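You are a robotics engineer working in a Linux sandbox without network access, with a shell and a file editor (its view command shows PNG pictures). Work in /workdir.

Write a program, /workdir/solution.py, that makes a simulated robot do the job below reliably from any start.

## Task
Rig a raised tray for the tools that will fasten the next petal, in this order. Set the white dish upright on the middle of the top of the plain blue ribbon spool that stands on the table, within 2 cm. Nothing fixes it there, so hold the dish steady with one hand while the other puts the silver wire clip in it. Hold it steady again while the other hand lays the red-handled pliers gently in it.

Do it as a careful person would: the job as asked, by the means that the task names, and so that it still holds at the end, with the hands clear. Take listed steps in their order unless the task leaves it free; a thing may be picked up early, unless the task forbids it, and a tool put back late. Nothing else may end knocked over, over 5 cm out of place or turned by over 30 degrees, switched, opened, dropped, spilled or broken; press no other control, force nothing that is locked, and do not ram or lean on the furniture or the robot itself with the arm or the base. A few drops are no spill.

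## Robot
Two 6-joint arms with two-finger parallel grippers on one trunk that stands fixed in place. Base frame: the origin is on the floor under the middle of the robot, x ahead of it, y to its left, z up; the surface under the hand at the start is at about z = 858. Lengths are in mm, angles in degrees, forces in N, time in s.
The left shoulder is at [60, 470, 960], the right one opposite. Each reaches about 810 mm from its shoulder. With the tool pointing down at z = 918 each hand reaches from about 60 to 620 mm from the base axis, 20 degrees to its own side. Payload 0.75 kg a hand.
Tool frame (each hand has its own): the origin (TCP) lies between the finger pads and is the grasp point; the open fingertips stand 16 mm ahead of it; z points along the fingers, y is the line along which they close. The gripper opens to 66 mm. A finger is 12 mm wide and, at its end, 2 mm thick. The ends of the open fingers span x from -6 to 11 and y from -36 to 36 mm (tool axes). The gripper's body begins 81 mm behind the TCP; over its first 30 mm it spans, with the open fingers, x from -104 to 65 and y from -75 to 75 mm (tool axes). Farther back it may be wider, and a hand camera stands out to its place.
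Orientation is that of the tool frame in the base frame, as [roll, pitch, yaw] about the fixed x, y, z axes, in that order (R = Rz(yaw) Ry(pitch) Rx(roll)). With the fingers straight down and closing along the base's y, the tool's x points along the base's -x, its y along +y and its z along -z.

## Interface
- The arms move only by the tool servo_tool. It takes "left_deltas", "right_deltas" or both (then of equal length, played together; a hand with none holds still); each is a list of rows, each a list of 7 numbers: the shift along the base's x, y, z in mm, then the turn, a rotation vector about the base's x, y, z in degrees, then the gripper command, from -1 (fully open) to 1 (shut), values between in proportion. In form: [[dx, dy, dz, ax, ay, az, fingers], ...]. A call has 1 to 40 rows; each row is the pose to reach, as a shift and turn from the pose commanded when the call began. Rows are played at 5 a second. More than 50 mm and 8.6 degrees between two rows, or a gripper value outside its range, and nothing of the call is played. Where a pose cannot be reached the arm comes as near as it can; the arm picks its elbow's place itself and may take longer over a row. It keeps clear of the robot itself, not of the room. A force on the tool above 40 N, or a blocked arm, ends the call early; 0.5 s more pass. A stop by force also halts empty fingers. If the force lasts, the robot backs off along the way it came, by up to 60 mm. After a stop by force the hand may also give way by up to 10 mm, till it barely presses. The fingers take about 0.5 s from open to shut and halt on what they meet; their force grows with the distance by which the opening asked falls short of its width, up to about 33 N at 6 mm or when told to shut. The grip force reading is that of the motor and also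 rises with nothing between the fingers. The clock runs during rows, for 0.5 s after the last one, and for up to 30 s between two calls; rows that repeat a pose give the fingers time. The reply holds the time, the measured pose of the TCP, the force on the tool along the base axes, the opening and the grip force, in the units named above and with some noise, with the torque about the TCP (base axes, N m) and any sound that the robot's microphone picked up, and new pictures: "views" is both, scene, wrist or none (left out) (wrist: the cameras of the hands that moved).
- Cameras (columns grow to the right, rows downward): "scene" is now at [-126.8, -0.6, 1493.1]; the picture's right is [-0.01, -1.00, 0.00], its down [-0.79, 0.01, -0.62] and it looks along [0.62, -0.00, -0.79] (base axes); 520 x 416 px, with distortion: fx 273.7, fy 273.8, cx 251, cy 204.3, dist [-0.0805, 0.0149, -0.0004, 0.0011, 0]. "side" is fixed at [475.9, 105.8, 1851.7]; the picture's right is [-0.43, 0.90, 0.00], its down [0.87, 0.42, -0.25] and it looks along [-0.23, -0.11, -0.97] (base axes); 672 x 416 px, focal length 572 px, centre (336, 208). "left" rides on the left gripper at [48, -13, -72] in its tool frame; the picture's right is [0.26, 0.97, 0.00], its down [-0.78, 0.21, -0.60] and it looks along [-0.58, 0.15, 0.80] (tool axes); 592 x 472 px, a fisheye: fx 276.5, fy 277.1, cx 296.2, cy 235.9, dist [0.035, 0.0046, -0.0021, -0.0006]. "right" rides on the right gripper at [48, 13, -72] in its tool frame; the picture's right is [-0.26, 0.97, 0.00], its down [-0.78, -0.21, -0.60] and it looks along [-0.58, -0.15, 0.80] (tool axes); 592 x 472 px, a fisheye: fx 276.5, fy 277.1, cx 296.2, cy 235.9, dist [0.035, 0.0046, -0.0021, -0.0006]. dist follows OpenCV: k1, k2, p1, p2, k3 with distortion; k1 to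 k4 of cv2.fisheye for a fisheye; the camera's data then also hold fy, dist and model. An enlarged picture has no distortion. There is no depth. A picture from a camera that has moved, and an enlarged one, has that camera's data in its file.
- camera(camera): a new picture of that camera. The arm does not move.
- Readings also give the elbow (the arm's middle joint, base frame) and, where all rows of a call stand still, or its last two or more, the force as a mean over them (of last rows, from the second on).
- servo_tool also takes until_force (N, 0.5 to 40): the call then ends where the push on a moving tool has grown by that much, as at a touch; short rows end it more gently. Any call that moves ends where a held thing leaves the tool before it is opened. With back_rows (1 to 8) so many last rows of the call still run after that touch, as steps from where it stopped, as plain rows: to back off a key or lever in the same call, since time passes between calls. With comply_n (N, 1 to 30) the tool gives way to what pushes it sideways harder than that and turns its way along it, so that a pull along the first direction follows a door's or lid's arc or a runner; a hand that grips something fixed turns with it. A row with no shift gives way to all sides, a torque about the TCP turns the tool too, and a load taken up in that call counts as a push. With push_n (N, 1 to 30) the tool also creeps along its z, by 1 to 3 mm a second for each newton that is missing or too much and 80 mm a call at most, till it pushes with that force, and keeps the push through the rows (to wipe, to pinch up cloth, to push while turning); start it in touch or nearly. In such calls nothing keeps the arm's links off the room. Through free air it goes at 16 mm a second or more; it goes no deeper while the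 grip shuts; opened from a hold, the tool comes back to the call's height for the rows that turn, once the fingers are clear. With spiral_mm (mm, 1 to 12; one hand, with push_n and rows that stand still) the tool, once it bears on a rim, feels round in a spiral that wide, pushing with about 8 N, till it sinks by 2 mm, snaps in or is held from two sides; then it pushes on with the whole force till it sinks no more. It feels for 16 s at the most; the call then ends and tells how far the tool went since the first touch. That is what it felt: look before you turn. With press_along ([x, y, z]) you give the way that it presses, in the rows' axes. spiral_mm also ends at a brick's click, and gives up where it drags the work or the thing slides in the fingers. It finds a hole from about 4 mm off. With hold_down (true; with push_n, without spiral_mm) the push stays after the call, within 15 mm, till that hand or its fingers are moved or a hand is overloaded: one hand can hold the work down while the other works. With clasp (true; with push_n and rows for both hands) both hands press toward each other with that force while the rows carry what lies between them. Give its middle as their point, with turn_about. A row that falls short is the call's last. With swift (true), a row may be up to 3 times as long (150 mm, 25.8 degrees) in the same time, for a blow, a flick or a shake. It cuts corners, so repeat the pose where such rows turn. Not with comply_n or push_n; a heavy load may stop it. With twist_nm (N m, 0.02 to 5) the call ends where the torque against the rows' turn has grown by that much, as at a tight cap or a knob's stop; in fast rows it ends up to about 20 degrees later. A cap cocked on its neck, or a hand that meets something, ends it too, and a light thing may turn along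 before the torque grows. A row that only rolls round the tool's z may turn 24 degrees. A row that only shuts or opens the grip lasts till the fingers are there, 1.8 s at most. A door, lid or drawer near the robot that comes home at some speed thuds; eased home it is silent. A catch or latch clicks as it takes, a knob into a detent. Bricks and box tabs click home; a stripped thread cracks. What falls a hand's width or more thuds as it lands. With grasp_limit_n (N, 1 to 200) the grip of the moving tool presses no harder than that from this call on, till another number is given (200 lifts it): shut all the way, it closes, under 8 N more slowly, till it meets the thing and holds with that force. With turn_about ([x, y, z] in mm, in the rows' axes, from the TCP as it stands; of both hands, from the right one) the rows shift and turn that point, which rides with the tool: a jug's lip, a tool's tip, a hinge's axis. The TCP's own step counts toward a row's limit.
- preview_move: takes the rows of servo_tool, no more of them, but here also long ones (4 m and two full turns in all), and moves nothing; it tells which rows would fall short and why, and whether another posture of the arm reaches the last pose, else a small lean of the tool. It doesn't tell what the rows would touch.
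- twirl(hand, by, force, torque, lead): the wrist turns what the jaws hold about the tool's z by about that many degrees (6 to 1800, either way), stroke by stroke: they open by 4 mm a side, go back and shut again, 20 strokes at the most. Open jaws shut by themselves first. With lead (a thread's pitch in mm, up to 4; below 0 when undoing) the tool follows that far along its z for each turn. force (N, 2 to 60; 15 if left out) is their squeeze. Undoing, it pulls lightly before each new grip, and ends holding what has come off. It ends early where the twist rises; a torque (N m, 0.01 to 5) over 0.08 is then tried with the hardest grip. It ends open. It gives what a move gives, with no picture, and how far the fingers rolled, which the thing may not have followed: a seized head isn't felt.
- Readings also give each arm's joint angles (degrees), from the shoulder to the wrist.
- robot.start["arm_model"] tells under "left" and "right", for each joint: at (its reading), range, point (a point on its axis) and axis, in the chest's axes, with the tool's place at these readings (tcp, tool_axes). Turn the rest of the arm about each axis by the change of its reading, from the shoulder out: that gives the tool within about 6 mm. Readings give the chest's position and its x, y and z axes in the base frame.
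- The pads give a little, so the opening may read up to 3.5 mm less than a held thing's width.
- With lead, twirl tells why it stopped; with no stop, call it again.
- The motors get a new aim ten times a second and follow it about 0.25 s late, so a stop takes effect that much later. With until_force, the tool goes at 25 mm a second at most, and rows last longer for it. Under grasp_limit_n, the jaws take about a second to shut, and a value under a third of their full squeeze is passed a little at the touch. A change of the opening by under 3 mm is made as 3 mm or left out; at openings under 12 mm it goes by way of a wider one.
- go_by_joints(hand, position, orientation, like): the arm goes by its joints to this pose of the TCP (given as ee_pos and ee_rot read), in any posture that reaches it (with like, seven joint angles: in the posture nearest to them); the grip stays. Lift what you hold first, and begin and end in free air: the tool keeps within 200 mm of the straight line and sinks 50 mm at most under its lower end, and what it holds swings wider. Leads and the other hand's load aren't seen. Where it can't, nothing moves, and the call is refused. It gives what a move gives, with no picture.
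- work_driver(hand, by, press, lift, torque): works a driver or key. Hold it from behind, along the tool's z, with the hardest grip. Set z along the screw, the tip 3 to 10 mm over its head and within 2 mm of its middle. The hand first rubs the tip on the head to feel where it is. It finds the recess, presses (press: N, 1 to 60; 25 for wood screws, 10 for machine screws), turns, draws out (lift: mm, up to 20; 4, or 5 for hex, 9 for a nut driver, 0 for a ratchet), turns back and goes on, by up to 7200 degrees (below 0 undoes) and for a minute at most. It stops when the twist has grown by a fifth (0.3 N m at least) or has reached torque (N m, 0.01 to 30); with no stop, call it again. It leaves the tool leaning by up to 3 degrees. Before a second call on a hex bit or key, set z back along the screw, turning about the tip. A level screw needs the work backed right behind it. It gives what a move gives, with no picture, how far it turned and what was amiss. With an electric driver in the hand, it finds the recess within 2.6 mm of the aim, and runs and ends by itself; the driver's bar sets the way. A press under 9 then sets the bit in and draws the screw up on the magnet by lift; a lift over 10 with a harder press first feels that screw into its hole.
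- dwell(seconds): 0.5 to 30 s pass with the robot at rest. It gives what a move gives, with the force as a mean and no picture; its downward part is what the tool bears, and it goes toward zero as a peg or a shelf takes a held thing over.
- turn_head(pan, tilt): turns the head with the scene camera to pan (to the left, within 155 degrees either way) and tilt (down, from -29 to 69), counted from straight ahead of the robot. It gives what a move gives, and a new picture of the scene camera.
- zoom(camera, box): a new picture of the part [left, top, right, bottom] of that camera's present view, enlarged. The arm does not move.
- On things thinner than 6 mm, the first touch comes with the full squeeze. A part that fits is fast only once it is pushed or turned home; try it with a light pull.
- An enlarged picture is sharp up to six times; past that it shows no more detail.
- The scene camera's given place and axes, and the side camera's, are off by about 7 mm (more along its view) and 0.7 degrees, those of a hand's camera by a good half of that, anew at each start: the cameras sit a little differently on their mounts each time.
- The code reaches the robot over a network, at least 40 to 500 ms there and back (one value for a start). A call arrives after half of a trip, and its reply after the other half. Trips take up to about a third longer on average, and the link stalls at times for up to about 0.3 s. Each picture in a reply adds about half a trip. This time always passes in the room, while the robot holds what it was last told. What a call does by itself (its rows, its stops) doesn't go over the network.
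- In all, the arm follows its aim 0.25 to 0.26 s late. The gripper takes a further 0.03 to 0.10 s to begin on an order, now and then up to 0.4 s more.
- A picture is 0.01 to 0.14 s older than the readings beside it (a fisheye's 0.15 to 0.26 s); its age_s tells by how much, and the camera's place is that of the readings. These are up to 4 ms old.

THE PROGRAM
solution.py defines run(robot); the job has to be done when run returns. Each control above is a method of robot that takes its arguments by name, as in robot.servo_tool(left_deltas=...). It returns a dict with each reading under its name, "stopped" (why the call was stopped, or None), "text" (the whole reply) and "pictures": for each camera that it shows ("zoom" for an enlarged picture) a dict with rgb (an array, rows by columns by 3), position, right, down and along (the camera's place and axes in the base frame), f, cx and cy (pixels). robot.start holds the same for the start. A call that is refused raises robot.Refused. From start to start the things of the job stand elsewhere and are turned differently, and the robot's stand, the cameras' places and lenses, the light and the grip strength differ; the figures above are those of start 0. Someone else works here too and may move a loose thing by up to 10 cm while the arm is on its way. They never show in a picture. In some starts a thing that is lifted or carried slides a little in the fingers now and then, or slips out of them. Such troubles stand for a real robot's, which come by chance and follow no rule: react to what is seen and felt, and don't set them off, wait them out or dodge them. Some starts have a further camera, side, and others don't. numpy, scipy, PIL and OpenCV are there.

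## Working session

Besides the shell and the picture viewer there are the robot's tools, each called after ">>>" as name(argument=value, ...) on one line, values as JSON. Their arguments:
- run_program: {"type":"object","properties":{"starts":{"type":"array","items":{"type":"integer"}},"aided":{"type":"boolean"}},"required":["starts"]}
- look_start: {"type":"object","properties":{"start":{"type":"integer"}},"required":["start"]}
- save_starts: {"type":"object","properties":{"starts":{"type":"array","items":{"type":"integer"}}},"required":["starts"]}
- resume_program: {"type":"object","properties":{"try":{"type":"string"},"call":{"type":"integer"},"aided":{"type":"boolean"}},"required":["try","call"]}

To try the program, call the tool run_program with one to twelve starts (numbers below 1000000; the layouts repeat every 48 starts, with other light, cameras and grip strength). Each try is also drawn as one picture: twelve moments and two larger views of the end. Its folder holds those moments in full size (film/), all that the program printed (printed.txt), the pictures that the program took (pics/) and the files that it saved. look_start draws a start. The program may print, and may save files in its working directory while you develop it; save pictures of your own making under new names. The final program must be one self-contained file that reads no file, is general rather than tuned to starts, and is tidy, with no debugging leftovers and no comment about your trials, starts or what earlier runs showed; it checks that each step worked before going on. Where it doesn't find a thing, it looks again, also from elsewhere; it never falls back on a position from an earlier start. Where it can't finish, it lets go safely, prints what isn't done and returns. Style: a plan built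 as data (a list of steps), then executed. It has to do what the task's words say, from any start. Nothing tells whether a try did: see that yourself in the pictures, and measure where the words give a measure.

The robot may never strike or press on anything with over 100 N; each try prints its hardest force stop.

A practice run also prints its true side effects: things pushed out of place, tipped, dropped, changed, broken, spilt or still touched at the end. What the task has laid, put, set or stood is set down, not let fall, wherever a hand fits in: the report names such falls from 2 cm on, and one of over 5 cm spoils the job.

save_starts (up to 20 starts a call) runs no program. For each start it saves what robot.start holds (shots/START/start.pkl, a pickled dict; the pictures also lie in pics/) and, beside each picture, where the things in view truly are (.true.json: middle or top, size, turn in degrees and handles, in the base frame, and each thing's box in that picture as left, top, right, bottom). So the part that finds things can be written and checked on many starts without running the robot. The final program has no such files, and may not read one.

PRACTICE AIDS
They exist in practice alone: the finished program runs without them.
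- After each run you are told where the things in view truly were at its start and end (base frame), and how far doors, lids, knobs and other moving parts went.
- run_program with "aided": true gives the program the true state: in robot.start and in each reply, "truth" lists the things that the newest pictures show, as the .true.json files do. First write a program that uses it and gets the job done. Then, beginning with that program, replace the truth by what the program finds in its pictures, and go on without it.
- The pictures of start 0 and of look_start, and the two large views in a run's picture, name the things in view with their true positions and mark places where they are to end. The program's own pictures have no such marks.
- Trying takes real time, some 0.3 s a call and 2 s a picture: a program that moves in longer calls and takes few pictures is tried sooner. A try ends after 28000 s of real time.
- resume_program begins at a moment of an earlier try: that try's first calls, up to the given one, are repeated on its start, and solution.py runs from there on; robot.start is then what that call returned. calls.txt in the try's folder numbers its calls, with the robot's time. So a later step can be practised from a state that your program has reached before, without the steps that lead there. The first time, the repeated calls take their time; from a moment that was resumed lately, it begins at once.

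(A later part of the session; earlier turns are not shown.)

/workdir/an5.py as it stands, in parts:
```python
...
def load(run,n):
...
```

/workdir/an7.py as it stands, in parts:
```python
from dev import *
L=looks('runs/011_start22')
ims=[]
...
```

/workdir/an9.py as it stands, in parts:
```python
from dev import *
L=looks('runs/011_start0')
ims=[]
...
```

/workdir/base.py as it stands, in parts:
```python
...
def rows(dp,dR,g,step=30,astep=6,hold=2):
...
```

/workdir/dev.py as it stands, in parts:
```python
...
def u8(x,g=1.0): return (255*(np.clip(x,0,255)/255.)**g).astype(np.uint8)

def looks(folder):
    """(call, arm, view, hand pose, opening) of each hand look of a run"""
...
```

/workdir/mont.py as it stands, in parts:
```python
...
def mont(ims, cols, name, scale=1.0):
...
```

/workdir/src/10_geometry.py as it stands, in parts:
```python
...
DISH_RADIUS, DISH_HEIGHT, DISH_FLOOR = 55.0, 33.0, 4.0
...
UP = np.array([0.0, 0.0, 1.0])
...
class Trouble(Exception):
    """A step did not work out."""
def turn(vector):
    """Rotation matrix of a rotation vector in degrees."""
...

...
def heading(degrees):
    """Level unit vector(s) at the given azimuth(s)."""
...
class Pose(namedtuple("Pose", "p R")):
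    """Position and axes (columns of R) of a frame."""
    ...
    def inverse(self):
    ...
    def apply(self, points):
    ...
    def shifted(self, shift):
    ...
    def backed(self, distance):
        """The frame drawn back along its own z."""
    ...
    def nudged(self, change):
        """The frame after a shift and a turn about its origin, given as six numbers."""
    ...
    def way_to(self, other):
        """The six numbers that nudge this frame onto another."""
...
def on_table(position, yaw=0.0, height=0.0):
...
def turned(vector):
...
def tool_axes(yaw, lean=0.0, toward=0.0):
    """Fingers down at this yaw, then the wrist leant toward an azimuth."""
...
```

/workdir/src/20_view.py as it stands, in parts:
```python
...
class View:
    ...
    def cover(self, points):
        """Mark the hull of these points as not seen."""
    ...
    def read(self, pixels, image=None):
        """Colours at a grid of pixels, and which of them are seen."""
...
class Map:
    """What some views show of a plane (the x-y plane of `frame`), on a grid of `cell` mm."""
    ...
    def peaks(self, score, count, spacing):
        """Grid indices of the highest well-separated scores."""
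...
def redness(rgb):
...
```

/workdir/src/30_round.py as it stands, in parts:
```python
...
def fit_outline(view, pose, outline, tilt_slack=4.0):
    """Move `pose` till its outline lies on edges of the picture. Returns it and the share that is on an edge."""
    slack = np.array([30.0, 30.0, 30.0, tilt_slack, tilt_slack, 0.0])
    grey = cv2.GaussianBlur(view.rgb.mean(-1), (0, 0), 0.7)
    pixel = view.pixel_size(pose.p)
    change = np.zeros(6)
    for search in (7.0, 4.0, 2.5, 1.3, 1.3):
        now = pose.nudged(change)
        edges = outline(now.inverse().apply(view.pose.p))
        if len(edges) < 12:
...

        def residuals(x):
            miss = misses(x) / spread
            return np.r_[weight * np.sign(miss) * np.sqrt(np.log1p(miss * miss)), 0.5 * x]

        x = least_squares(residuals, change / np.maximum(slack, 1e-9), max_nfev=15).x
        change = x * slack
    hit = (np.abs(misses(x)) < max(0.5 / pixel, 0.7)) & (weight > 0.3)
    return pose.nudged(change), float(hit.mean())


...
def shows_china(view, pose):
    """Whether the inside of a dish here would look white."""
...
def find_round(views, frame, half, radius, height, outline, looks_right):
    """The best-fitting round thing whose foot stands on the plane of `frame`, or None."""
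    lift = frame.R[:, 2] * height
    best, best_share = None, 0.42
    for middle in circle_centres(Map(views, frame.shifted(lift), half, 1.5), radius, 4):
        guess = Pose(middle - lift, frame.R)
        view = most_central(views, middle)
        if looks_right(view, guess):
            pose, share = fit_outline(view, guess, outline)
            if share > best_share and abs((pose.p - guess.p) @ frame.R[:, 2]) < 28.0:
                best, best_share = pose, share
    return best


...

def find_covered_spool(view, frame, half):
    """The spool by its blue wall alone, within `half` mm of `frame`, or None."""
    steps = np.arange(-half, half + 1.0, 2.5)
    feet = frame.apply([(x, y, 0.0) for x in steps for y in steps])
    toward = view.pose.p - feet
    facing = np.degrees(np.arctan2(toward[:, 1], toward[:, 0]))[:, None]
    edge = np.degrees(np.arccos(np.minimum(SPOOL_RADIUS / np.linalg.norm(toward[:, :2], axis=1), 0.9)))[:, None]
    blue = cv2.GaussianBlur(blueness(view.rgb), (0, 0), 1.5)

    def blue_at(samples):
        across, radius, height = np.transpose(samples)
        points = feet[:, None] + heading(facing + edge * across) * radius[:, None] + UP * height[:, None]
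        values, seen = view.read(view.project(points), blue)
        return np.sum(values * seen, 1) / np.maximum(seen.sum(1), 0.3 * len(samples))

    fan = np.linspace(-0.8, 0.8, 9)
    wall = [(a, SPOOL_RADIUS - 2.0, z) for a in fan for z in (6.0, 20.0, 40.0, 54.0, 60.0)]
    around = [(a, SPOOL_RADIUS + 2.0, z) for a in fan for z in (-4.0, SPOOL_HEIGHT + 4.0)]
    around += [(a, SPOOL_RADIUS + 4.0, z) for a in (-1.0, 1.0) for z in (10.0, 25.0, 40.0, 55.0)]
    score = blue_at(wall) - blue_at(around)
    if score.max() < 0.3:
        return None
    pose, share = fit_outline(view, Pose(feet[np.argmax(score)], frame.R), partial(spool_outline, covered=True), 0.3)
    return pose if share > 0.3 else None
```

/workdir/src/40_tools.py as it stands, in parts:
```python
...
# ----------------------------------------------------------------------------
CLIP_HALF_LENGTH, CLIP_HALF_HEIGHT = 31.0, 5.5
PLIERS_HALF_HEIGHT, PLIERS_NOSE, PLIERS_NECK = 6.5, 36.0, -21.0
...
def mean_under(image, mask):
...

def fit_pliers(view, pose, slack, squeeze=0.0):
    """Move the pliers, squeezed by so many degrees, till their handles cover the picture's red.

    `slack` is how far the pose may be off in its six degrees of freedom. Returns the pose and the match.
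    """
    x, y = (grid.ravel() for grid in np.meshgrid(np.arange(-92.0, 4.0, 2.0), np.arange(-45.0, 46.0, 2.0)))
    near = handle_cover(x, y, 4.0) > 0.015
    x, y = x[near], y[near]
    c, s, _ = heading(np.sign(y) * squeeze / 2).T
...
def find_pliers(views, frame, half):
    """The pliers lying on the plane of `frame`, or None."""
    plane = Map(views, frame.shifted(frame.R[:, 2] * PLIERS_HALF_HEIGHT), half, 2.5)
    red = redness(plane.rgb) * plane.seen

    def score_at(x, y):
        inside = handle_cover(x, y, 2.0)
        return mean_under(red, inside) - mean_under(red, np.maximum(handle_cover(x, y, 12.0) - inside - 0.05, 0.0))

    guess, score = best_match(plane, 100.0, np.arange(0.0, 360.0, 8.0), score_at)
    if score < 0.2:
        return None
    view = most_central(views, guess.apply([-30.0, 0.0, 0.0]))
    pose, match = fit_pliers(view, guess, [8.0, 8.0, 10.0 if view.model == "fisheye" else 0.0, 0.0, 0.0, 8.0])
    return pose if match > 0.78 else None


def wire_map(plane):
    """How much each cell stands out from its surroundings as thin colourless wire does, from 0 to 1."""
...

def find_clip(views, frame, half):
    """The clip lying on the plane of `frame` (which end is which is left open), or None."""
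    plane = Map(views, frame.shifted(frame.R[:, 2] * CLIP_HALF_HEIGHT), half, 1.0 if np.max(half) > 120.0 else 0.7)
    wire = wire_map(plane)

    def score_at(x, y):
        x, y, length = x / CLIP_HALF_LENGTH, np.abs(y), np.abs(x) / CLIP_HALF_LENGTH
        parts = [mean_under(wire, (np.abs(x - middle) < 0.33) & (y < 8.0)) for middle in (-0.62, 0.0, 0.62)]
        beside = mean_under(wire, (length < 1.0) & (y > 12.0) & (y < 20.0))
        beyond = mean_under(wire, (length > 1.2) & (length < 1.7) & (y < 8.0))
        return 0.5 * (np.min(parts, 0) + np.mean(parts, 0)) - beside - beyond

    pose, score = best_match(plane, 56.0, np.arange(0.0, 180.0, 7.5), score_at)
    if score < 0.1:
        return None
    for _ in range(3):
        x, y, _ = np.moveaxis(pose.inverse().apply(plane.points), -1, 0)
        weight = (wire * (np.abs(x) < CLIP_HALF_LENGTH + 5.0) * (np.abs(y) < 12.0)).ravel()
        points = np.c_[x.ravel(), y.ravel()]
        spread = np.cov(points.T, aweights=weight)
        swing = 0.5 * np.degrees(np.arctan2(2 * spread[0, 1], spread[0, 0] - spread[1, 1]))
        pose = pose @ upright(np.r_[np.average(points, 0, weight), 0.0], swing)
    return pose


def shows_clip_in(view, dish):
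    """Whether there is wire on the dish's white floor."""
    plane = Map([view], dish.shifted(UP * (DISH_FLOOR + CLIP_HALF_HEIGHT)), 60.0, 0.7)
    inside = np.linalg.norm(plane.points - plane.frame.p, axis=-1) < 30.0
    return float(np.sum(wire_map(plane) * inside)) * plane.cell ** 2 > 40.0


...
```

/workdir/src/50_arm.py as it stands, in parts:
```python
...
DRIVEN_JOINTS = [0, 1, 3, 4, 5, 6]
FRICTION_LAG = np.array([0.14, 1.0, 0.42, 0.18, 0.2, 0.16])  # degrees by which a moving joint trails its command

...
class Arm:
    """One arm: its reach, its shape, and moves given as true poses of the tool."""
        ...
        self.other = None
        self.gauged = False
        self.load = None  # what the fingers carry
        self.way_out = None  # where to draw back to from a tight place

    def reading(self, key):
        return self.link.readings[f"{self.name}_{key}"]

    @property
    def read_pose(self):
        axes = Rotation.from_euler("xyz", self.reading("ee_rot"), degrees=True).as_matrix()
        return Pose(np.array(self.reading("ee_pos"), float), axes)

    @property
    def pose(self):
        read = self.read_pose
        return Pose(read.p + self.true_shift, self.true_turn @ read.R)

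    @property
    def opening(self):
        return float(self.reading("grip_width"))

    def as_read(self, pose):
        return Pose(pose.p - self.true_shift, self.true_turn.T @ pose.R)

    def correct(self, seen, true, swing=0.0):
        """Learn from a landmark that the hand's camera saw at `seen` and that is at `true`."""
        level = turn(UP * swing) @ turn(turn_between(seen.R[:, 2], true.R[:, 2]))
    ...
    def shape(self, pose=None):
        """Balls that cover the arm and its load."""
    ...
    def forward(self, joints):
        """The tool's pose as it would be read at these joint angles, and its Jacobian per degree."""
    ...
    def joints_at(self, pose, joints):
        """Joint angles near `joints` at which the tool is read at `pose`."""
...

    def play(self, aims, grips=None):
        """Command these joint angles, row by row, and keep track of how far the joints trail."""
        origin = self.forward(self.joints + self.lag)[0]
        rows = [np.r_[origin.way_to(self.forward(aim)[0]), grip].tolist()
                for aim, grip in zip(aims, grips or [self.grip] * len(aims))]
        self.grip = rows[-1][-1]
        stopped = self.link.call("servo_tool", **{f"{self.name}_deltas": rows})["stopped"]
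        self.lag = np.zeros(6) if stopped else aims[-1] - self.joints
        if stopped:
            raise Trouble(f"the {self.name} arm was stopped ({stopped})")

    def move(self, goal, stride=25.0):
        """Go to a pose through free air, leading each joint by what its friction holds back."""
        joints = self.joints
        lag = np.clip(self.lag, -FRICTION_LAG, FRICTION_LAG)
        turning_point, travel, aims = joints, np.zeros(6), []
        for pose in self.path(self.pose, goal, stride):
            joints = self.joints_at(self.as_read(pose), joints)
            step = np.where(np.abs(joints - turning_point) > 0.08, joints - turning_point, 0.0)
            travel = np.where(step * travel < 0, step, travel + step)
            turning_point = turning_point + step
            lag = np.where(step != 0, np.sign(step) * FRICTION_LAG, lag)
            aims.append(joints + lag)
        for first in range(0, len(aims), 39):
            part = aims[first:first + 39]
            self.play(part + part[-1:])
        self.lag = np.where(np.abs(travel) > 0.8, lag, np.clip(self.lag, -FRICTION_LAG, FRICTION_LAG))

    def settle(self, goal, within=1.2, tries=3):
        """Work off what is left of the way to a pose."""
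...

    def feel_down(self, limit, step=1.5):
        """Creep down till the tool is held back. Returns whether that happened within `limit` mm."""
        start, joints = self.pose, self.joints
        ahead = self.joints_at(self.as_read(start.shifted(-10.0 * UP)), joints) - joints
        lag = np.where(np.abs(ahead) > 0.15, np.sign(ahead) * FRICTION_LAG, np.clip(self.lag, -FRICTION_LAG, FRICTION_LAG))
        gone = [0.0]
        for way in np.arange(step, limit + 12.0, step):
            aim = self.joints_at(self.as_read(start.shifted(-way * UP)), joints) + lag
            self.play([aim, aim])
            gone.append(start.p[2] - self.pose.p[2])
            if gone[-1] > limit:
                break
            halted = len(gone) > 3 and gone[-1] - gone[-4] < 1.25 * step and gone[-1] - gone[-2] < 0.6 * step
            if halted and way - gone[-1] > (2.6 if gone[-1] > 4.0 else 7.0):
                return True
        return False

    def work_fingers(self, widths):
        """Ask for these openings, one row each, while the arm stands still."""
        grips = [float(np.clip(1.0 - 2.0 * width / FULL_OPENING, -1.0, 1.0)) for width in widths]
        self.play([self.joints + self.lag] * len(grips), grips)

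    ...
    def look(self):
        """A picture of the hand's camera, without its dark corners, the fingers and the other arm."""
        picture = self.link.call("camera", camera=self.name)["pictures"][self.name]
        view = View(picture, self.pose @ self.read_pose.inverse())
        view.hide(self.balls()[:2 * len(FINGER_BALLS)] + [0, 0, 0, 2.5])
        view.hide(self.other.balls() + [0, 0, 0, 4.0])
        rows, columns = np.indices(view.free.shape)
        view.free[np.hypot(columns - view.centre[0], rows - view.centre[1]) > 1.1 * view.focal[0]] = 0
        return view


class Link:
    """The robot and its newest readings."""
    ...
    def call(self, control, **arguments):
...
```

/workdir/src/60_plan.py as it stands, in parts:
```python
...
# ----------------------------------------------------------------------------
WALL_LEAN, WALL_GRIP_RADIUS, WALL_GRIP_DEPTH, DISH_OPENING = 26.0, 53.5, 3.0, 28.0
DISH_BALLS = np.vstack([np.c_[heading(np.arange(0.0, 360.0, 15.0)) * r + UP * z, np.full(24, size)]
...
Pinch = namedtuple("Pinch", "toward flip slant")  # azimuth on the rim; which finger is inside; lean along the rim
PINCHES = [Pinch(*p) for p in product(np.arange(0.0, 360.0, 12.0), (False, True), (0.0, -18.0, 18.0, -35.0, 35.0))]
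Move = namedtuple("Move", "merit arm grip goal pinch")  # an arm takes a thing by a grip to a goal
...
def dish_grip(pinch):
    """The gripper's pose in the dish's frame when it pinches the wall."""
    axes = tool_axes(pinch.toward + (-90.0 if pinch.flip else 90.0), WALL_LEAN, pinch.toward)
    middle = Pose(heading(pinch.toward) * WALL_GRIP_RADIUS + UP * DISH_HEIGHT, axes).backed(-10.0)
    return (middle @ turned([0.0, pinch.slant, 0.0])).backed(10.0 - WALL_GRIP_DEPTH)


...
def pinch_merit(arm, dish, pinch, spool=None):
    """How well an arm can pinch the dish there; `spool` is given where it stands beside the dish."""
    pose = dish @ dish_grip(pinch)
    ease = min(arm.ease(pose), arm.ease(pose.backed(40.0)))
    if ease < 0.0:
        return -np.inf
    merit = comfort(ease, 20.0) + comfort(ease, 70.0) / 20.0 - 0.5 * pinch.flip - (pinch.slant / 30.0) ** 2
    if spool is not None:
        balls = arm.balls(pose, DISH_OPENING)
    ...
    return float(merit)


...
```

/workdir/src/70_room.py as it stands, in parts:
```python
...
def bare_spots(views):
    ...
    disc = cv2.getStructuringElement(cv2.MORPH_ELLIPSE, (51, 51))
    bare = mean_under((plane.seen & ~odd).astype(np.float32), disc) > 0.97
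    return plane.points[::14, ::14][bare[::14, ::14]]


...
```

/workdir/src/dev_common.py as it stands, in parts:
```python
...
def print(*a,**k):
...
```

View /workdir/v/a.png

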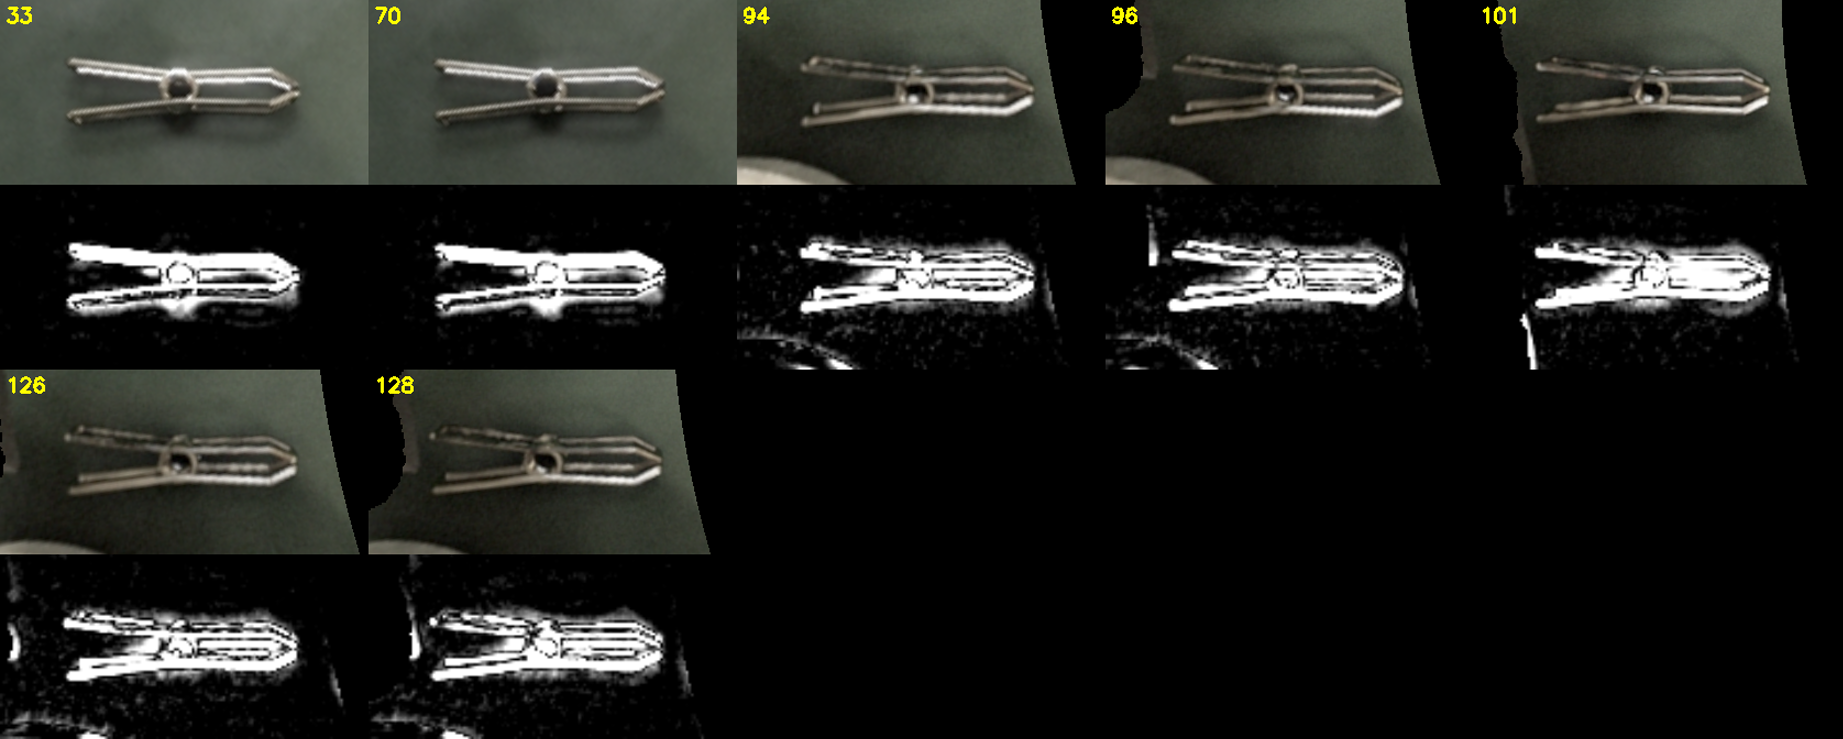

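```bash
cd /workdir && cat > an11.py <<'EOF'
from dev import *
class R: pass
def arms_for(s):
    st=pickle.load(open(f'shots/{s}/start.pkl','rb')); r=R(); r.start=st; link=Link(r); return link,{n:Arm(link,n) for n in ('left','right')}
link,A=arms_for(22); a=A['right']
C=pickle.load(open('runs/012_start22/log.pkl','rb'))['calls']
cmd=a.read_pose; known=True; X=[];Y=[];N=[]
for n,k,r,T in C:
    link.readings.update(r)
    if 'right_deltas' not in k: continue
    cmd=cmd.nudged(np.array(k['right_deltas'][-1][:6]))
    if r['stopped'] : cmd=a.read_pose; known=True; continue
    if 'push_n' in k: known=False
    j=a.joints; lag=a.joints_at(cmd,j)-j
    J=a.forward(j)[1]; W=np.r_[a.reading('ft_force'),a.reading('ft_torque')]
    tau=(J[:3].T@W[:3])*180/np.pi/1000+J[3:].T@W[3:]
    if known: X.append(tau);Y.append(lag);N.append(n)
    if known or 'push_n' in k: print(n,known,'lag',np.round(lag,2).tolist(),'tau',np.round(tau,2).tolist(),a.reading('ft_force'))
X=np.array(X);Y=np.array(Y)
for i in range(6):
    k=np.polyfit(X[:,i],Y[:,i],1); print(i,np.round(k,3).tolist(),'res %.3f'%np.std(np.polyval(k,X[:,i])-Y[:,i]),'sd %.3f'%Y[:,i].std())
EOF
python3 an11.py | cut -c1-170
```

```text
2 True lag [1.03, -1.1, 1.8, -0.91, -1.16, 1.01] tau [0.18, -0.14, -3.87, 0.17, -2.52, 0.03] [10.6, 3.0, 6.0]
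13 True lag [0.45, 0.27, -0.24, -1.37, -0.74, 0.63] tau [-0.47, 3.75, 7.7, -0.16, 5.99, 0.07] [-18.7, -25.3, -8.5]
15 True lag [0.48, -0.12, -0.99, -1.45, -0.1, 0.9] tau [-0.35, 2.45, 3.89, -0.1, 2.83, -0.02] [-6.4, -11.9, -4.9]
17 True lag [0.8, -0.58, 1.41, -1.04, -0.91, 0.79] tau [0.32, 0.02, -3.6, 0.39, -2.37, -0.02] [9.9, 3.6, 6.0]
19 True lag [0.84, -0.58, 1.36, -0.96, -0.99, 0.85] tau [0.07, 0.39, -2.48, 0.15, -1.93, -0.0] [8.5, 2.1, 3.4]
20 True lag [0.79, 1.94, 0.06, -0.66, -1.02, 1.11] tau [-0.15, -1.56, -1.11, -0.21, 0.53, -0.07] [-0.3, -1.1, 6.7]
21 True lag [0.46, 1.94, 0.15, -0.61, -1.29, 0.51] tau [-0.22, -1.78, -2.22, -0.06, -0.14, 0.01] [2.6, 0.6, 6.7]
22 True lag [0.4, 1.81, 0.29, -0.61, -1.29, 0.56] tau [-0.52, -1.69, -1.88, -0.15, -0.0, 0.05] [2.3, -0.6, 6.5]
23 True lag [0.4, 1.9, 0.35, -0.61, -1.44, 0.56] tau [0.04, -1.95, -2.34, 0.14, -0.15, 0.04] [2.1, 1.5, 7.2]
24 True lag [0.33, 1.94, 0.16, -0.56, -1.2, 0.47] tau [-0.32, -2.13, -2.28, -0.1, 0.0, 0.01] [2.2, 0.0, 8.1]
25 True lag [0.33, 1.92, 0.27, -0.62, -1.38, 0.5] tau [-0.25, -1.78, -1.94, -0.05, 0.0, 0.03] [1.9, 0.2, 6.8]
26 True lag [0.33, 2.09, 0.11, -0.57, -1.31, 0.47] tau [-0.18, -1.85, -2.05, -0.03, -0.01, 0.0] [2.0, 0.4, 7.1]
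27 True lag [0.34, 1.91, 0.23, -0.62, -1.34, 0.53] tau [-0.06, -1.99, -2.12, 0.07, 0.02, 0.02] [1.7, 0.8, 7.6]
28 True lag [0.35, 2.05, 0.13, -0.63, -1.38, 0.54] tau [0.04, -1.91, -2.23, 0.08, -0.11, 0.03] [2.0, 1.4, 7.1]
29 True lag [0.33, 2.26, 0.19, -0.57, -1.55, 0.49] tau [0.25, -3.96, -4.46, 0.29, -0.5, 0.03] [3.2, 2.9, 13.5]
30 True lag [0.38, 2.47, 0.3, -0.68, -1.82, 0.6] tau [-0.23, -4.86, -3.9, -0.09, 0.32, -0.09] [0.7, -0.9, 17.8]
31 True lag [0.31, 0.13, -0.61, -0.58, -0.62, 0.65] tau [0.38, 2.83, 2.3, 0.16, -0.46, -0.03] [-0.2, 1.3, -11.1]
32 True lag [0.52, 2.17, -0.19, -0.8, -0.56, 1.24] tau [0.33, -1.88, -1.94, 0.2, 0.07, 0.0] [0.7, 1.7, 7.3]
33 False lag [0.53, 1.98, -0.29, -0.8, -0.27, 1.26] tau [-0.03, -1.81, -1.72, -0.01, 0.2, -0.02] [0.9, 0.3, 7.3]
37 False lag [0.45, 1.18, -0.56, -0.9, 0.42, 0.94] tau [-0.04, -1.74, -1.73, 0.06, 0.13, 0.05] [1.0, 0.6, 6.9]
41 False lag [0.25, -0.22, -1.02, -0.59, 2.26, 0.4] tau [0.07, -5.33, -5.53, 0.16, -0.42, -0.04] [3.6, 2.1, 18.4]
45 False lag [0.44, -1.61, -1.88, -0.77, 4.2, 0.79] tau [-0.12, -2.08, -1.34, 0.01, 0.13, -0.0] [-0.8, -0.9, 7.1]
50 True lag [0.12, -1.07, -0.56, -0.13, -0.39, 0.13] tau [0.43, 2.78, 2.45, 0.27, -0.36, 0.03] [-1.0, 1.3, -10.9]
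51 True lag [-0.0, 1.04, 0.2, 0.07, -1.0, -0.47] tau [0.26, -2.26, -2.54, 0.13, -0.07, -0.0] [1.6, 1.9, 8.5]
53 True lag [0.01, -1.28, -0.57, -0.33, 0.36, 0.21] tau [0.12, 2.45, 1.75, 0.1, -0.75, -0.03] [1.1, 1.0, -10.1]
54 True lag [-0.12, 0.31, -0.3, -0.03, 0.08, -0.23] tau [1.47, 0.54, 4.8, -0.7, 2.52, -0.02] [-14.4, -3.6, -1.9]
56 True lag [0.2, 0.53, 0.31, 0.1, -0.09, -0.4] tau [-0.29, -2.05, -1.92, 0.38, 0.22, -0.0] [1.7, -0.5, 6.9]
58 True lag [0.29, 0.43, 0.33, -0.29, -0.1, -0.46] tau [-0.49, -1.97, -1.94, 0.32, 0.11, -0.01] [2.2, -0.8, 6.5]
59 True lag [0.2, 0.63, 0.11, 0.03, 0.14, -0.25] tau [-0.48, -2.27, -2.23, 0.38, 0.01, -0.02] [2.6, -0.4, 7.0]
60 True lag [0.22, 0.4, -0.05, -0.49, 0.16, -0.07] tau [0.03, -0.86, 1.42, -0.21, 1.02, 0.06] [-5.9, -3.5, 3.3]
62 True lag [0.09, -1.82, -0.35, -0.3, 0.22, -0.25] tau [-0.03, 3.59, 2.55, -0.77, -0.66, 0.02] [-0.1, 0.5, -11.4]
64 True lag [0.07, 0.39, 0.35, -0.01, -0.33, -0.28] tau [-0.1, -2.4, -2.2, 0.54, 0.21, -0.03] [1.8, 0.3, 7.6]
65 False lag [0.08, 0.02, 0.02, -0.27, 0.29, 0.12] tau [-0.37, -2.39, -2.55, 0.51, -0.07, -0.03] [3.1, 0.3, 7.3]
84 False lag [0.03, -0.23, -0.49, 0.07, 1.26, 0.26] tau [0.28, -1.99, -1.9, -0.33, 0.03, -0.03] [1.5, 3.2, 5.4]
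103 False lag [0.35, -1.48, 0.15, -0.7, 0.63, -0.06] tau [-0.05, -2.32, -1.72, -0.49, 0.35, -0.02] [1.3, 1.8, 6.4]
123 False lag [0.34, -1.79, -1.17, -1.54, 2.05, 3.03] tau [0.13, -1.74, -1.8, 0.58, 0.07, -0.03] [2.0, 1.3, 5.0]
141 False lag [-0.29, -2.12, -0.95, 0.74, 2.74, 1.32] tau [-0.34, -2.25, -2.06, 0.51, 0.05, -0.0] [3.3, 1.0, 5.9]
160 False lag [-0.17, -2.2, -1.96, 0.46, 3.96, -1.7] tau [0.34, -2.44, -1.7, -0.35, 0.53, -0.05] [0.3, 2.3, 7.1]
178 False lag [0.32, -3.6, -1.2, -0.4, 3.44, -2.62] tau [0.2, -2.15, -1.76, -0.64, 0.29, 0.03] [1.0, 2.6, 5.8]
198 False lag [0.34, -4.45, -1.94, -1.59, 4.08, 5.08] tau [-0.06, -1.77, -1.47, 0.6, 0.43, 0.03] [2.1, 0.6, 5.3]
216 False lag [-0.28, -4.9, -2.06, -0.36, 5.18, 4.82] tau [-0.71, -2.2, -2.06, 0.63, 0.18, -0.02] [3.6, -0.3, 6.0]
236 False lag [-0.2, -4.81, -3.43, 0.92, 6.8, -5.15] tau [0.35, -2.35, -1.78, -0.55, 0.48, -0.01] [0.4, 2.7, 6.7]
0 [-0.136, 0.354] res 0.255 sd 0.261
1 [-0.431, 0.469] res 0.789 sd 1.243
2 [-0.135, 0.045] res 0.437 sd 0.587
3 [0.156, -0.549] res 0.385 sd 0.388
4 [0.081, -0.763] res 0.614 sd 0.628
5 [-0.526, 0.371] res 0.485 sd 0.486
```

```bash
cd /workdir && cp -r src src_011 && python3 - <<'EOF'
s=open('src/40_tools.py').read()
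a=s.index('CLIP_HALF_LENGTH'); b=s.index('def fit_pliers')
s=s[:a]+'''CLIP_HALF_HEIGHT, PLIERS_HALF_HEIGHT, PLIERS_NOSE, PLIERS_NECK = 5.5, 6.5, 36.0, -21.0
WIRE_LINE = np.array([(-29, 7.2), (0, 3.9), (0, 0), (0, 3.9), (25.5, 4.5), (31.5, 0)], float)
HANDLE_LINE = np.array([(-10, 15.5), (-10, 9), (-19, 10.3), (-29, 13.5), (-39, 19.5), (-49, 26.5),
                        (-58, 29.5), (-68, 30.3), (-78, 31)], float)


def rod_cover(line, radius, x, y, softness):
    """How far points of a tool's plane are covered by a rod along this line or its mirror image, from 0 to 1."""
    points = np.stack([x, np.abs(y)], -1)[..., None, :] - line[:-1]
    runs = np.diff(line, axis=0)
    share = np.clip(np.sum(points * runs, -1) / np.sum(runs * runs, -1), 0.0, 1.0)
    distance = np.linalg.norm(points - share[..., None] * runs, axis=-1).min(-1)
    return 0.5 + 0.5 * np.tanh((radius - distance) / softness)


wire_cover = partial(rod_cover, WIRE_LINE, 2.2)
handle_cover = partial(rod_cover, HANDLE_LINE, 5.3)


def matches(plane, image, cover, reach, softness, count):
    """The poses, with their scores, at which a shape covers most of a map's image and has least of it around."""
    steps = np.arange(-int(reach / plane.cell), int(reach / plane.cell) + 1) * plane.cell
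    x, y = np.meshgrid(steps, steps, indexing="ij")
    best, best_yaw = np.full(image.shape, -np.inf), np.zeros(image.shape)
    for yaw in np.arange(0.0, 360.0, 6.0):
        c, s, _ = heading(yaw)
        inside, near = (cover(c * x + s * y, c * y - s * x, blur) for blur in (softness, 6.0 * softness))
        around = np.maximum(near - inside - 0.05, 0.0)
        score = cv2.filter2D(image, -1, inside / inside.sum() - around / around.sum(), borderType=cv2.BORDER_CONSTANT)
        best_yaw[score > best] = yaw
        best = np.maximum(best, score)
    return [(Pose(plane.points[ij], plane.frame.R @ turn(UP * best_yaw[ij])), float(best[ij]))
            for ij in plane.peaks(best, count, reach / 2)]


'''+s[b:]
a=s.index('    red = redness(plane.rgb) * plane.seen\n'); b=s.index('    if score < 0.2:')
s=s[:a]+'    [(guess, score)] = matches(plane, redness(plane.rgb) * plane.seen, handle_cover, 100.0, 2.0, 1)\n'+s[b:]
a=s.index('def find_clip'); b=s.index('def shows_clip_in')
s=s[:a]+'''def clip_likeness(plane, wire, pose):
    """By how much each quarter of a clip at this pose, as far as it is seen, stands out from the ground beside it."""
    x, y, _ = np.moveaxis(pose.inverse().apply(plane.points), -1, 0)
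    near = (np.abs(x) < 50.0) & (np.abs(y) < 22.0) & plane.seen
    x, y, wire = x[near], y[near], wire[near]
    inside = wire_cover(x, y, 1.0)
    quarters = [inside * (end * x > 6.0) * (side * y > 0.0) for end, side in product((-1, 1), repeat=2)]
    seen = [np.average(wire, weights=part) for part in quarters if part.sum() * plane.cell ** 2 > 30.0]
    beside = (np.abs(x) > 37.0) | (np.abs(y) > 13.0)
    return min(seen) - 2.0 * wire[beside].mean() if len(seen) > 1 and beside.any() else 0.0


def find_clip(views, frame, half):
    """The clip lying on the plane of `frame`, or None."""
    plane = Map(views, frame.shifted(frame.R[:, 2] * CLIP_HALF_HEIGHT), half, 1.0)
    wire = wire_map(plane)
    rated = [(score + clip_likeness(plane, wire, pose), pose) for pose, score in matches(plane, wire, wire_cover, 44.0, 1.2, 6)]
    merit, pose = max(rated, key=lambda pair: pair[0])
    return pose if merit > 0.35 else None


'''+s[b:]
open('src/40_tools.py','w').write(s)
s=open('src/70_room.py').read()
s=s.replace('''    bare = mean_under((plane.seen & ~odd).astype(np.float32), disc) > 0.97''','''    bare = cv2.filter2D((plane.seen & ~odd).astype(np.float32), -1, disc / disc.sum(), borderType=cv2.BORDER_CONSTANT) > 0.97''')
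open('src/70_room.py','w').write(s)
EOF
cat > an10.py <<'EOF'
from dev import *
import re
ims=[]
F='runs/011_start0'
L=looks(F)
items=[(n,v,on_table([268,218])) for n,arm,v,hp,w in L if 60<n<240 and arm=='left'][::2]
items+=[(n,v,on_table([335,15])) for n,arm,v,hp,w in looks('runs/011_start22') if n in (33,94,101,126)]
for n,v,fr in items:
    t=time.time()
    plane=Map([v],fr.shifted(UP*5.5),95.,1.0); wire=wire_map(plane)
    r=[(round(sc,2),round(float(clip_likeness(plane,wire,p)),2)) for p,sc in matches(plane,wire,wire_cover,44.,1.2,4)]
    p=find_clip([v],fr,95.)
    print(n,r,p and (p.p,round(p.yaw)),'%.1f'%(time.time()-t))
    if p is None: p=fr
    m=Map([v],p,[50,25],0.3); m2=Map([v],p,[50,25],0.7)
    a=u8(m.rgb,0.8).transpose(1,0,2)[::-1].copy(); wv=cv2.resize((wire_map(m2).T[::-1]*255).astype(np.uint8),a.shape[1::-1]); wv=np.dstack([wv]*3)
    for sg in (1,-1): cv2.polylines(wv,[np.int32((WIRE_LINE*[1,sg]+[50,25])/0.3)],False,(255,0,0),1)
    cv2.putText(a,f'{n}',(5,20),0,0.6,(255,255,0),2)
    ims.append(np.vstack([a,wv]))
mont(ims,6,'v/a.png',0.9)
EOF
python3 an10.py
```

```text
64 [(0.37, 0.25), (0.22, -0.06), (0.17, 0.02), (0.13, 0.1)] (array([273. , 216. , 863.5]), 36) 1.0
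81 [(0.44, 0.35), (0.26, -0.09), (0.21, 0.12), (0.19, -0.01)] (array([272. , 216. , 863.5]), 36) 1.0
94 [(0.44, 0.21), (0.22, 0.02), (0.22, -0.11), (0.19, -0.13)] (array([274. , 217. , 863.5]), 36) 1.0
107 [(0.4, 0.19), (0.22, 0.02), (0.2, -0.11), (0.16, -0.13)] (array([274. , 217. , 863.5]), 36) 1.0
119 [(0.41, 0.27), (0.22, -0.07), (0.2, 0.08), (0.18, 0.04)] (array([274. , 217. , 863.5]), 36) 1.0
132 [(0.4, 0.31), (0.21, -0.07), (0.19, 0.02), (0.17, 0.06)] (array([274. , 217. , 863.5]), 36) 1.1
146 [(0.4, 0.25), (0.2, -0.08), (0.2, 0.07), (0.16, 0.01)] (array([274. , 217. , 863.5]), 36) 1.0
167 [(0.38, 0.26), (0.24, -0.06), (0.15, -0.02), (0.13, 0.1)] (array([274. , 217. , 863.5]), 36) 1.0
181 [(0.44, 0.36), (0.26, -0.09), (0.21, 0.13), (0.21, -0.02)] (array([274. , 217. , 863.5]), 36) 1.0
195 [(0.41, 0.18), (0.22, 0.0), (0.22, -0.1), (0.21, 0.07)] (array([274. , 217. , 863.5]), 36) 1.1
208 [(0.42, 0.2), (0.21, 0.03), (0.2, -0.11), (0.15, -0.11)] (array([274. , 217. , 863.5]), 36) 1.1
221 [(0.46, 0.35), (0.27, -0.07), (0.2, -0.13), (0.13, -0.02)] (array([263. , 213. , 863.5]), 36) 1.0
239 [(0.22, 0.03), (0.19, 0.62), (0.11, -0.0), (0.11, -0.0)] (array([267. , 211. , 863.5]), 24) 1.0
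33 [(0.57, 0.53), (0.28, -0.08), (0.23, -0.1), (0.1, -0.16)] (array([340. ,  16. , 863.5]), 96) 1.1
94 [(0.47, 0.42), (0.28, 0.16), (0.26, -0.1), (0.19, -0.12)] (array([344. ,  14. , 863.5]), 96) 1.1
101 [(0.54, 0.55), (0.29, 0.07), (0.22, 0.44), (0.22, 0.05)] (array([343. ,  14. , 863.5]), 96) 1.1
126 [(0.5, 0.42), (0.28, -0.06), (0.26, -0.07), (0.21, -0.08)] (array([344. ,  15. , 863.5]), 90) 1.1
```

View /workdir/v/a.png

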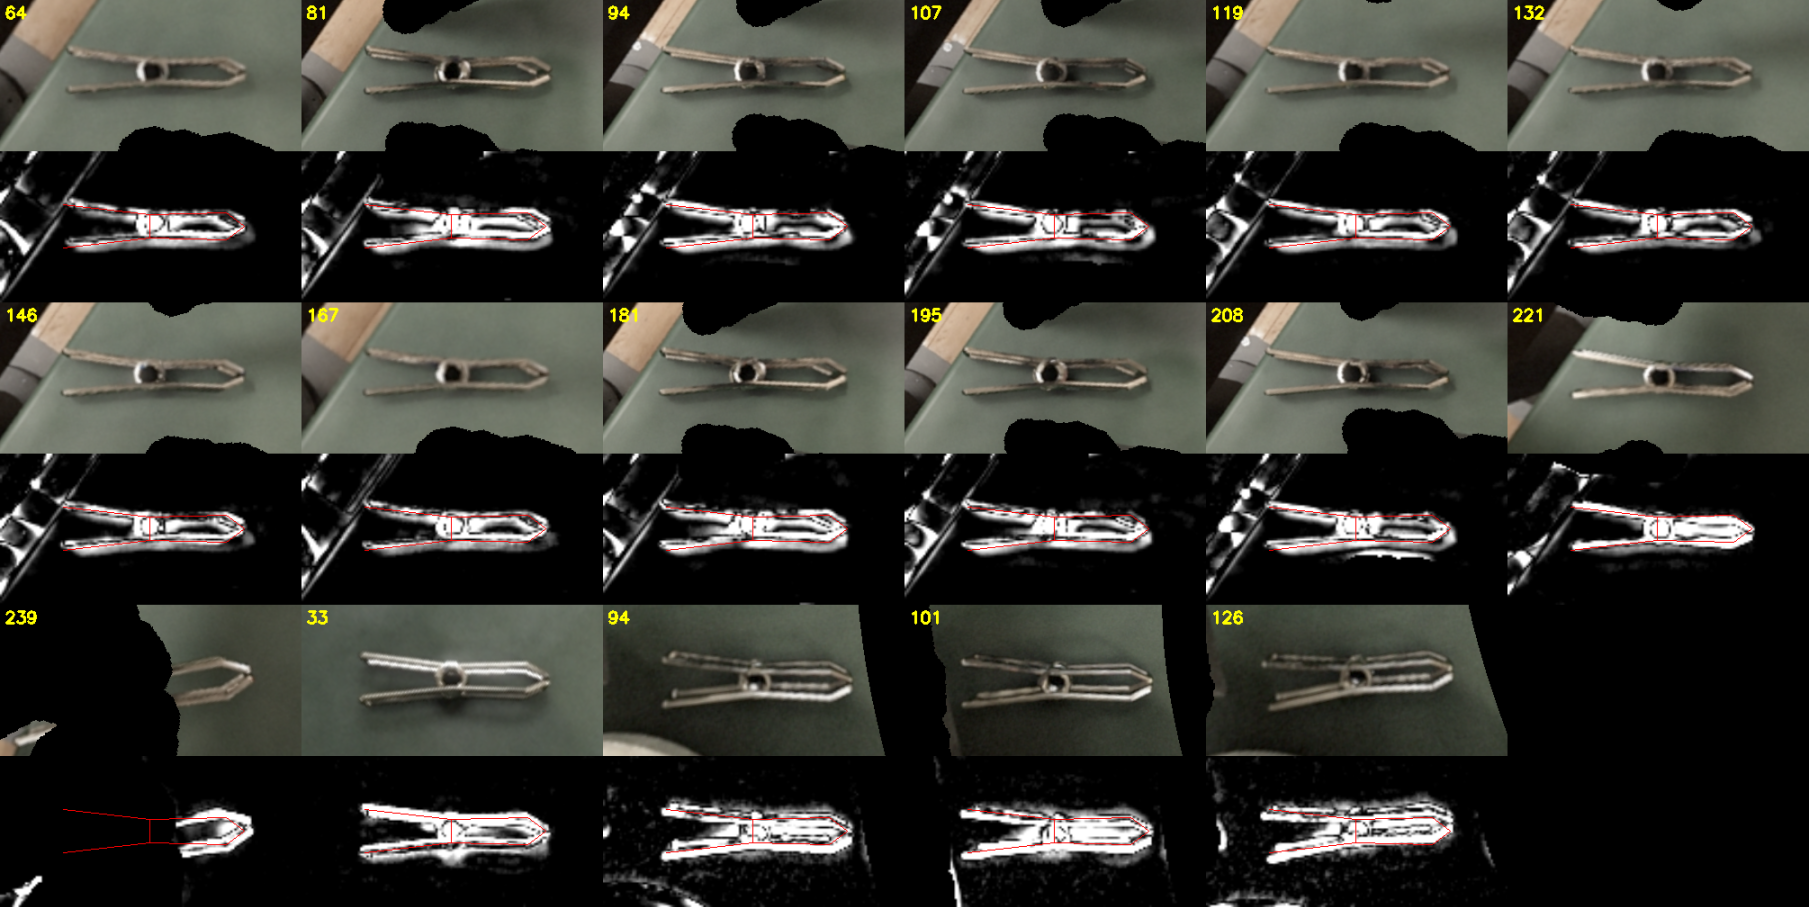

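```bash
cd /workdir && python3 - <<'EOF'
def edit(f,pairs):
    s=open(f).read()
    for a,b in pairs:
        assert s.count(a)==1,(f,a,s.count(a))
        s=s.replace(a,b)
    open(f,'w').write(s)
edit('src/40_tools.py',[('if len(seen) > 1 and','if len(seen) > 2 and'),('merit > 0.35','merit > 0.42')])
edit('src/30_round.py',[
('''Returns it and the share that is on an edge."""''','''Returns it and the share that does."""'''),
('''    return pose.nudged(change), float(hit.mean())''','''    return pose.nudged(change), float(hit.sum() / max(seen.all(1).sum(), 0.65 * len(hit)))'''),
('''    best, best_share = None, 0.42''','''    best, best_share = None, 0.5'''),
('''def find_covered_spool(''','''def follow_dish(view, expected, tilt_slack):
    """The dish where it is about expected, or None."""
    starts = [expected] + [expected.shifted(7.0 * heading(toward)) for toward in (0.0, 90.0, 180.0, 270.0)]
    fits = [fit_outline(view, start, dish_outline, tilt_slack) for start in starts]
    fits = [(share, pose) for pose, share in fits if share > 0.5 and np.linalg.norm(pose.p - expected.p) < 22.0
            and np.linalg.norm(expected.way_to(pose)[3:]) < 3.0 * tilt_slack and shows_china(view, pose)]
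    return max(fits, key=lambda fit: fit[0])[1] if fits else None


def find_covered_spool('''),
])
s=open('src/50_arm.py').read()
a=s.index('    def feel_down'); b=s.index('    def work_fingers')
s=s[:a]+'''    def touch_down(self, limit):
        """Creep down till the tool bears lightly on something. Returns whether that happened within `limit` mm."""
        start, joints = self.pose, self.joints
        ahead = self.joints_at(self.as_read(start.shifted(-10.0 * UP)), joints) - joints
        for _ in range(12):
            height, force = self.pose.p[2], self.reading("ft_force")[2]
            self.send([[0.0] * 6 + [self.grip]] * 8, push_n=TOUCH_FORCE, press_along=[0.0, 0.0, -1.0])
            self.lag = np.where(np.abs(ahead) > 0.15, np.sign(ahead) * FRICTION_LAG, self.resting_lag)
            if start.p[2] - self.pose.p[2] > limit:
                break
            if height - self.pose.p[2] < 0.8 and self.reading("ft_force")[2] < force + 2.5:
                return True
        return False

'''+s[b:]
open('src/50_arm.py','w').write(s)
edit('src/50_arm.py',[
('''FRICTION_LAG = np''','''TOUCH_FORCE = 2.0
FRICTION_LAG = np'''),
('''    def play(self, aims, grips=None):''','''    @property
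    def resting_lag(self):
        return np.clip(self.lag, -FRICTION_LAG, FRICTION_LAG)

    def send(self, rows, **options):
        self.grip = rows[-1][-1]
        stopped = self.link.call("servo_tool", **{f"{self.name}_deltas": rows}, **options)["stopped"]
        if stopped:
            self.lag = np.zeros(6)
            raise Trouble(f"the {self.name} arm was stopped ({stopped})")

    def play(self, aims, grips=None):'''),
('''        rows = [np.r_[origin.way_to(self.forward(aim)[0]), grip].tolist()
                for aim, grip in zip(aims, grips or [self.grip] * len(aims))]
        self.grip = rows[-1][-1]
        stopped = self.link.call("servo_tool", **{f"{self.name}_deltas": rows})["stopped"]
        self.lag = np.zeros(6) if stopped else aims[-1] - self.joints
        if stopped:
            raise Trouble(f"the {self.name} arm was stopped ({stopped})")
''','''        self.send([np.r_[origin.way_to(self.forward(aim)[0]), grip].tolist()
                   for aim, grip in zip(aims, grips or [self.grip] * len(aims))])
        self.lag = aims[-1] - self.joints
'''),
('''        joints = self.joints
        lag = np.clip(self.lag, -FRICTION_LAG, FRICTION_LAG)
''','''        joints, lag = self.joints, self.resting_lag
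'''),
('''lag, np.clip(self.lag, -FRICTION_LAG, FRICTION_LAG))

    def settle''','''lag, self.resting_lag)

    def settle'''),
('[0, 0, 0, 2.5])','[0, 0, 0, 4.0])'),
])
edit('src/60_plan.py',[
('WALL_LEAN, WALL_GRIP_RADIUS, WALL_GRIP_DEPTH, DISH_OPENING = 26.0,','WALL_LEAN, WALL_GRIP_RADIUS, WALL_GRIP_DEPTH, DISH_OPENING = 24.0,'),
('(0.0, -18.0, 18.0, -35.0, 35.0))]','(0.0, -18.0, 18.0, 35.0))]'),
('''    axes = tool_axes(pinch.toward + (-90.0 if pinch.flip else 90.0), WALL_LEAN, pinch.toward)
    middle = Pose(heading(pinch.toward) * WALL_GRIP_RADIUS + UP * DISH_HEIGHT, axes).backed(-10.0)
    return (middle @ turned([0.0, pinch.slant, 0.0])).backed(10.0 - WALL_GRIP_DEPTH)''',
'''    axes = tool_axes(pinch.toward + (-90.0 if pinch.flip else 90.0), WALL_LEAN - 0.11 * pinch.slant, pinch.toward)
    pad_middle = 3.0 if pinch.flip else 6.0
    rim = heading(pinch.toward) * WALL_GRIP_RADIUS + UP * DISH_HEIGHT - pad_middle * axes[:, 0]
    return (Pose(rim, axes).backed(-10.0) @ turned([0.0, pinch.slant, 0.0])).backed(10.0 - WALL_GRIP_DEPTH)'''),
('- 0.5 * pinch.flip - (pinch.slant / 30.0) ** 2','- 0.5 * pinch.flip - ((pinch.slant - 8.0) / 25.0) ** 2'),
])
EOF
cat t5.py
```

```text
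from dev import *
class FR:
    def __init__(s,d): s.start=d
def layout(s):
    d=pickle.load(open(f'shots/{s}/start.pkl','rb')); T={}
    for f in glob.glob(f'shots/{s}/pics/*.true.json'):
        for t in json.load(open(f))['things']: T[t['name']]=t
    L=Link(FR(d)); 
    sp=upright(T['spare plain ribbon spool']['centre'][:2]+[858]); di=upright(T['sprinkle dish']['centre'][:2]+[858])
    cl=upright(T['wire clip']['centre'],T['wire clip']['yaw'])
    pl=upright(T['pliers handle']['pivot'],T['needle nose pliers']['yaw']+11)
    l,r=Arm(L,'left'),Arm(L,'right'); l.other,r.other=r,l
    return l,r,sp,di,cl,pl
def desc(c,tool,dish):
    if c.arm is None: return 'NONE'
    P=c.goal@c.grip; z=c.grip.R[:,2]; H=dish@dish_grip(c.pinch); hb=c.arm.other.balls(H,4)
    return f'{c.merit:5.1f} {c.arm.name[0]} pk({np.degrees(np.arcsin(-z[0])):3.0f},{np.degrees(np.arcsin(-z[1])):3.0f},f{int(c.grip.R[0,0]>0)}) y{c.goal.yaw:4.0f} e{c.arm.ease(P):3.0f} h{c.pinch[0]:3.0f},{c.pinch[1]:d},{c.pinch[2]:3.0f} e{c.arm.other.ease(H):3.0f} g{gap_between(c.arm.balls(P,tool.release),hb):3.0f},{gap_between(place_balls(c.goal,tool.balls),hb):3.0f}'
if __name__=='__main__':
  for s in map(int,sys.argv[1:]):
    left,right,sp,di,cl,pl=layout(s); arms=(left,right)
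    t0=time.time(); m=plan_dish(arms,di,sp)
    dish=sp.shifted(UP*68); o=f'{s:2d} {m.merit:4.1f} {m.arm.name[0]} {m.pinch[0]:3.0f},{m.pinch[1]:d},{m.pinch[2]:3.0f} {m.goal.yaw:4.0f}'
    for tool,ly in ((CLIP,cl),(PLIERS,pl)):
        pn=ToolPlanner(arms,tool,sp,dish); c=pn.direct(ly); o+=' | '+desc(c,tool,dish)
        if c.merit<-6:
            spots=[p for p in product(np.arange(300,441,45),np.arange(-300,330,45)) if level_distance(p,sp.p)>150]
            d=pn.detour(ly,spots)
            if d.arm: o+=f'\n      detour {d.merit:.1f} {d.arm.name} to {d.goal.p[:2]} {wrap(d.goal.yaw-ly.yaw):.0f} -> '+desc(pn.direct(d.goal),tool,dish)
    print(o,'%.0fs'%(time.time()-t0),flush=True)
```

```bash
cd /workdir && cat > an12.py <<'EOF'
from dev import *
ims=[]
for s in (0,3,7,22):
    d=pickle.load(open(f'shots/{s}/start.pkl','rb'))
    for h in ('left','right'):
        im=u8(d['pictures'][h]['rgb'][130:330,60:540].astype(float),0.7)
        ims.append(cv2.resize(im,None,fx=2,fy=2,interpolation=cv2.INTER_CUBIC))
mont(ims,2,'v/a.png')
EOF
python3 an12.py
```

```text
(no output)
```

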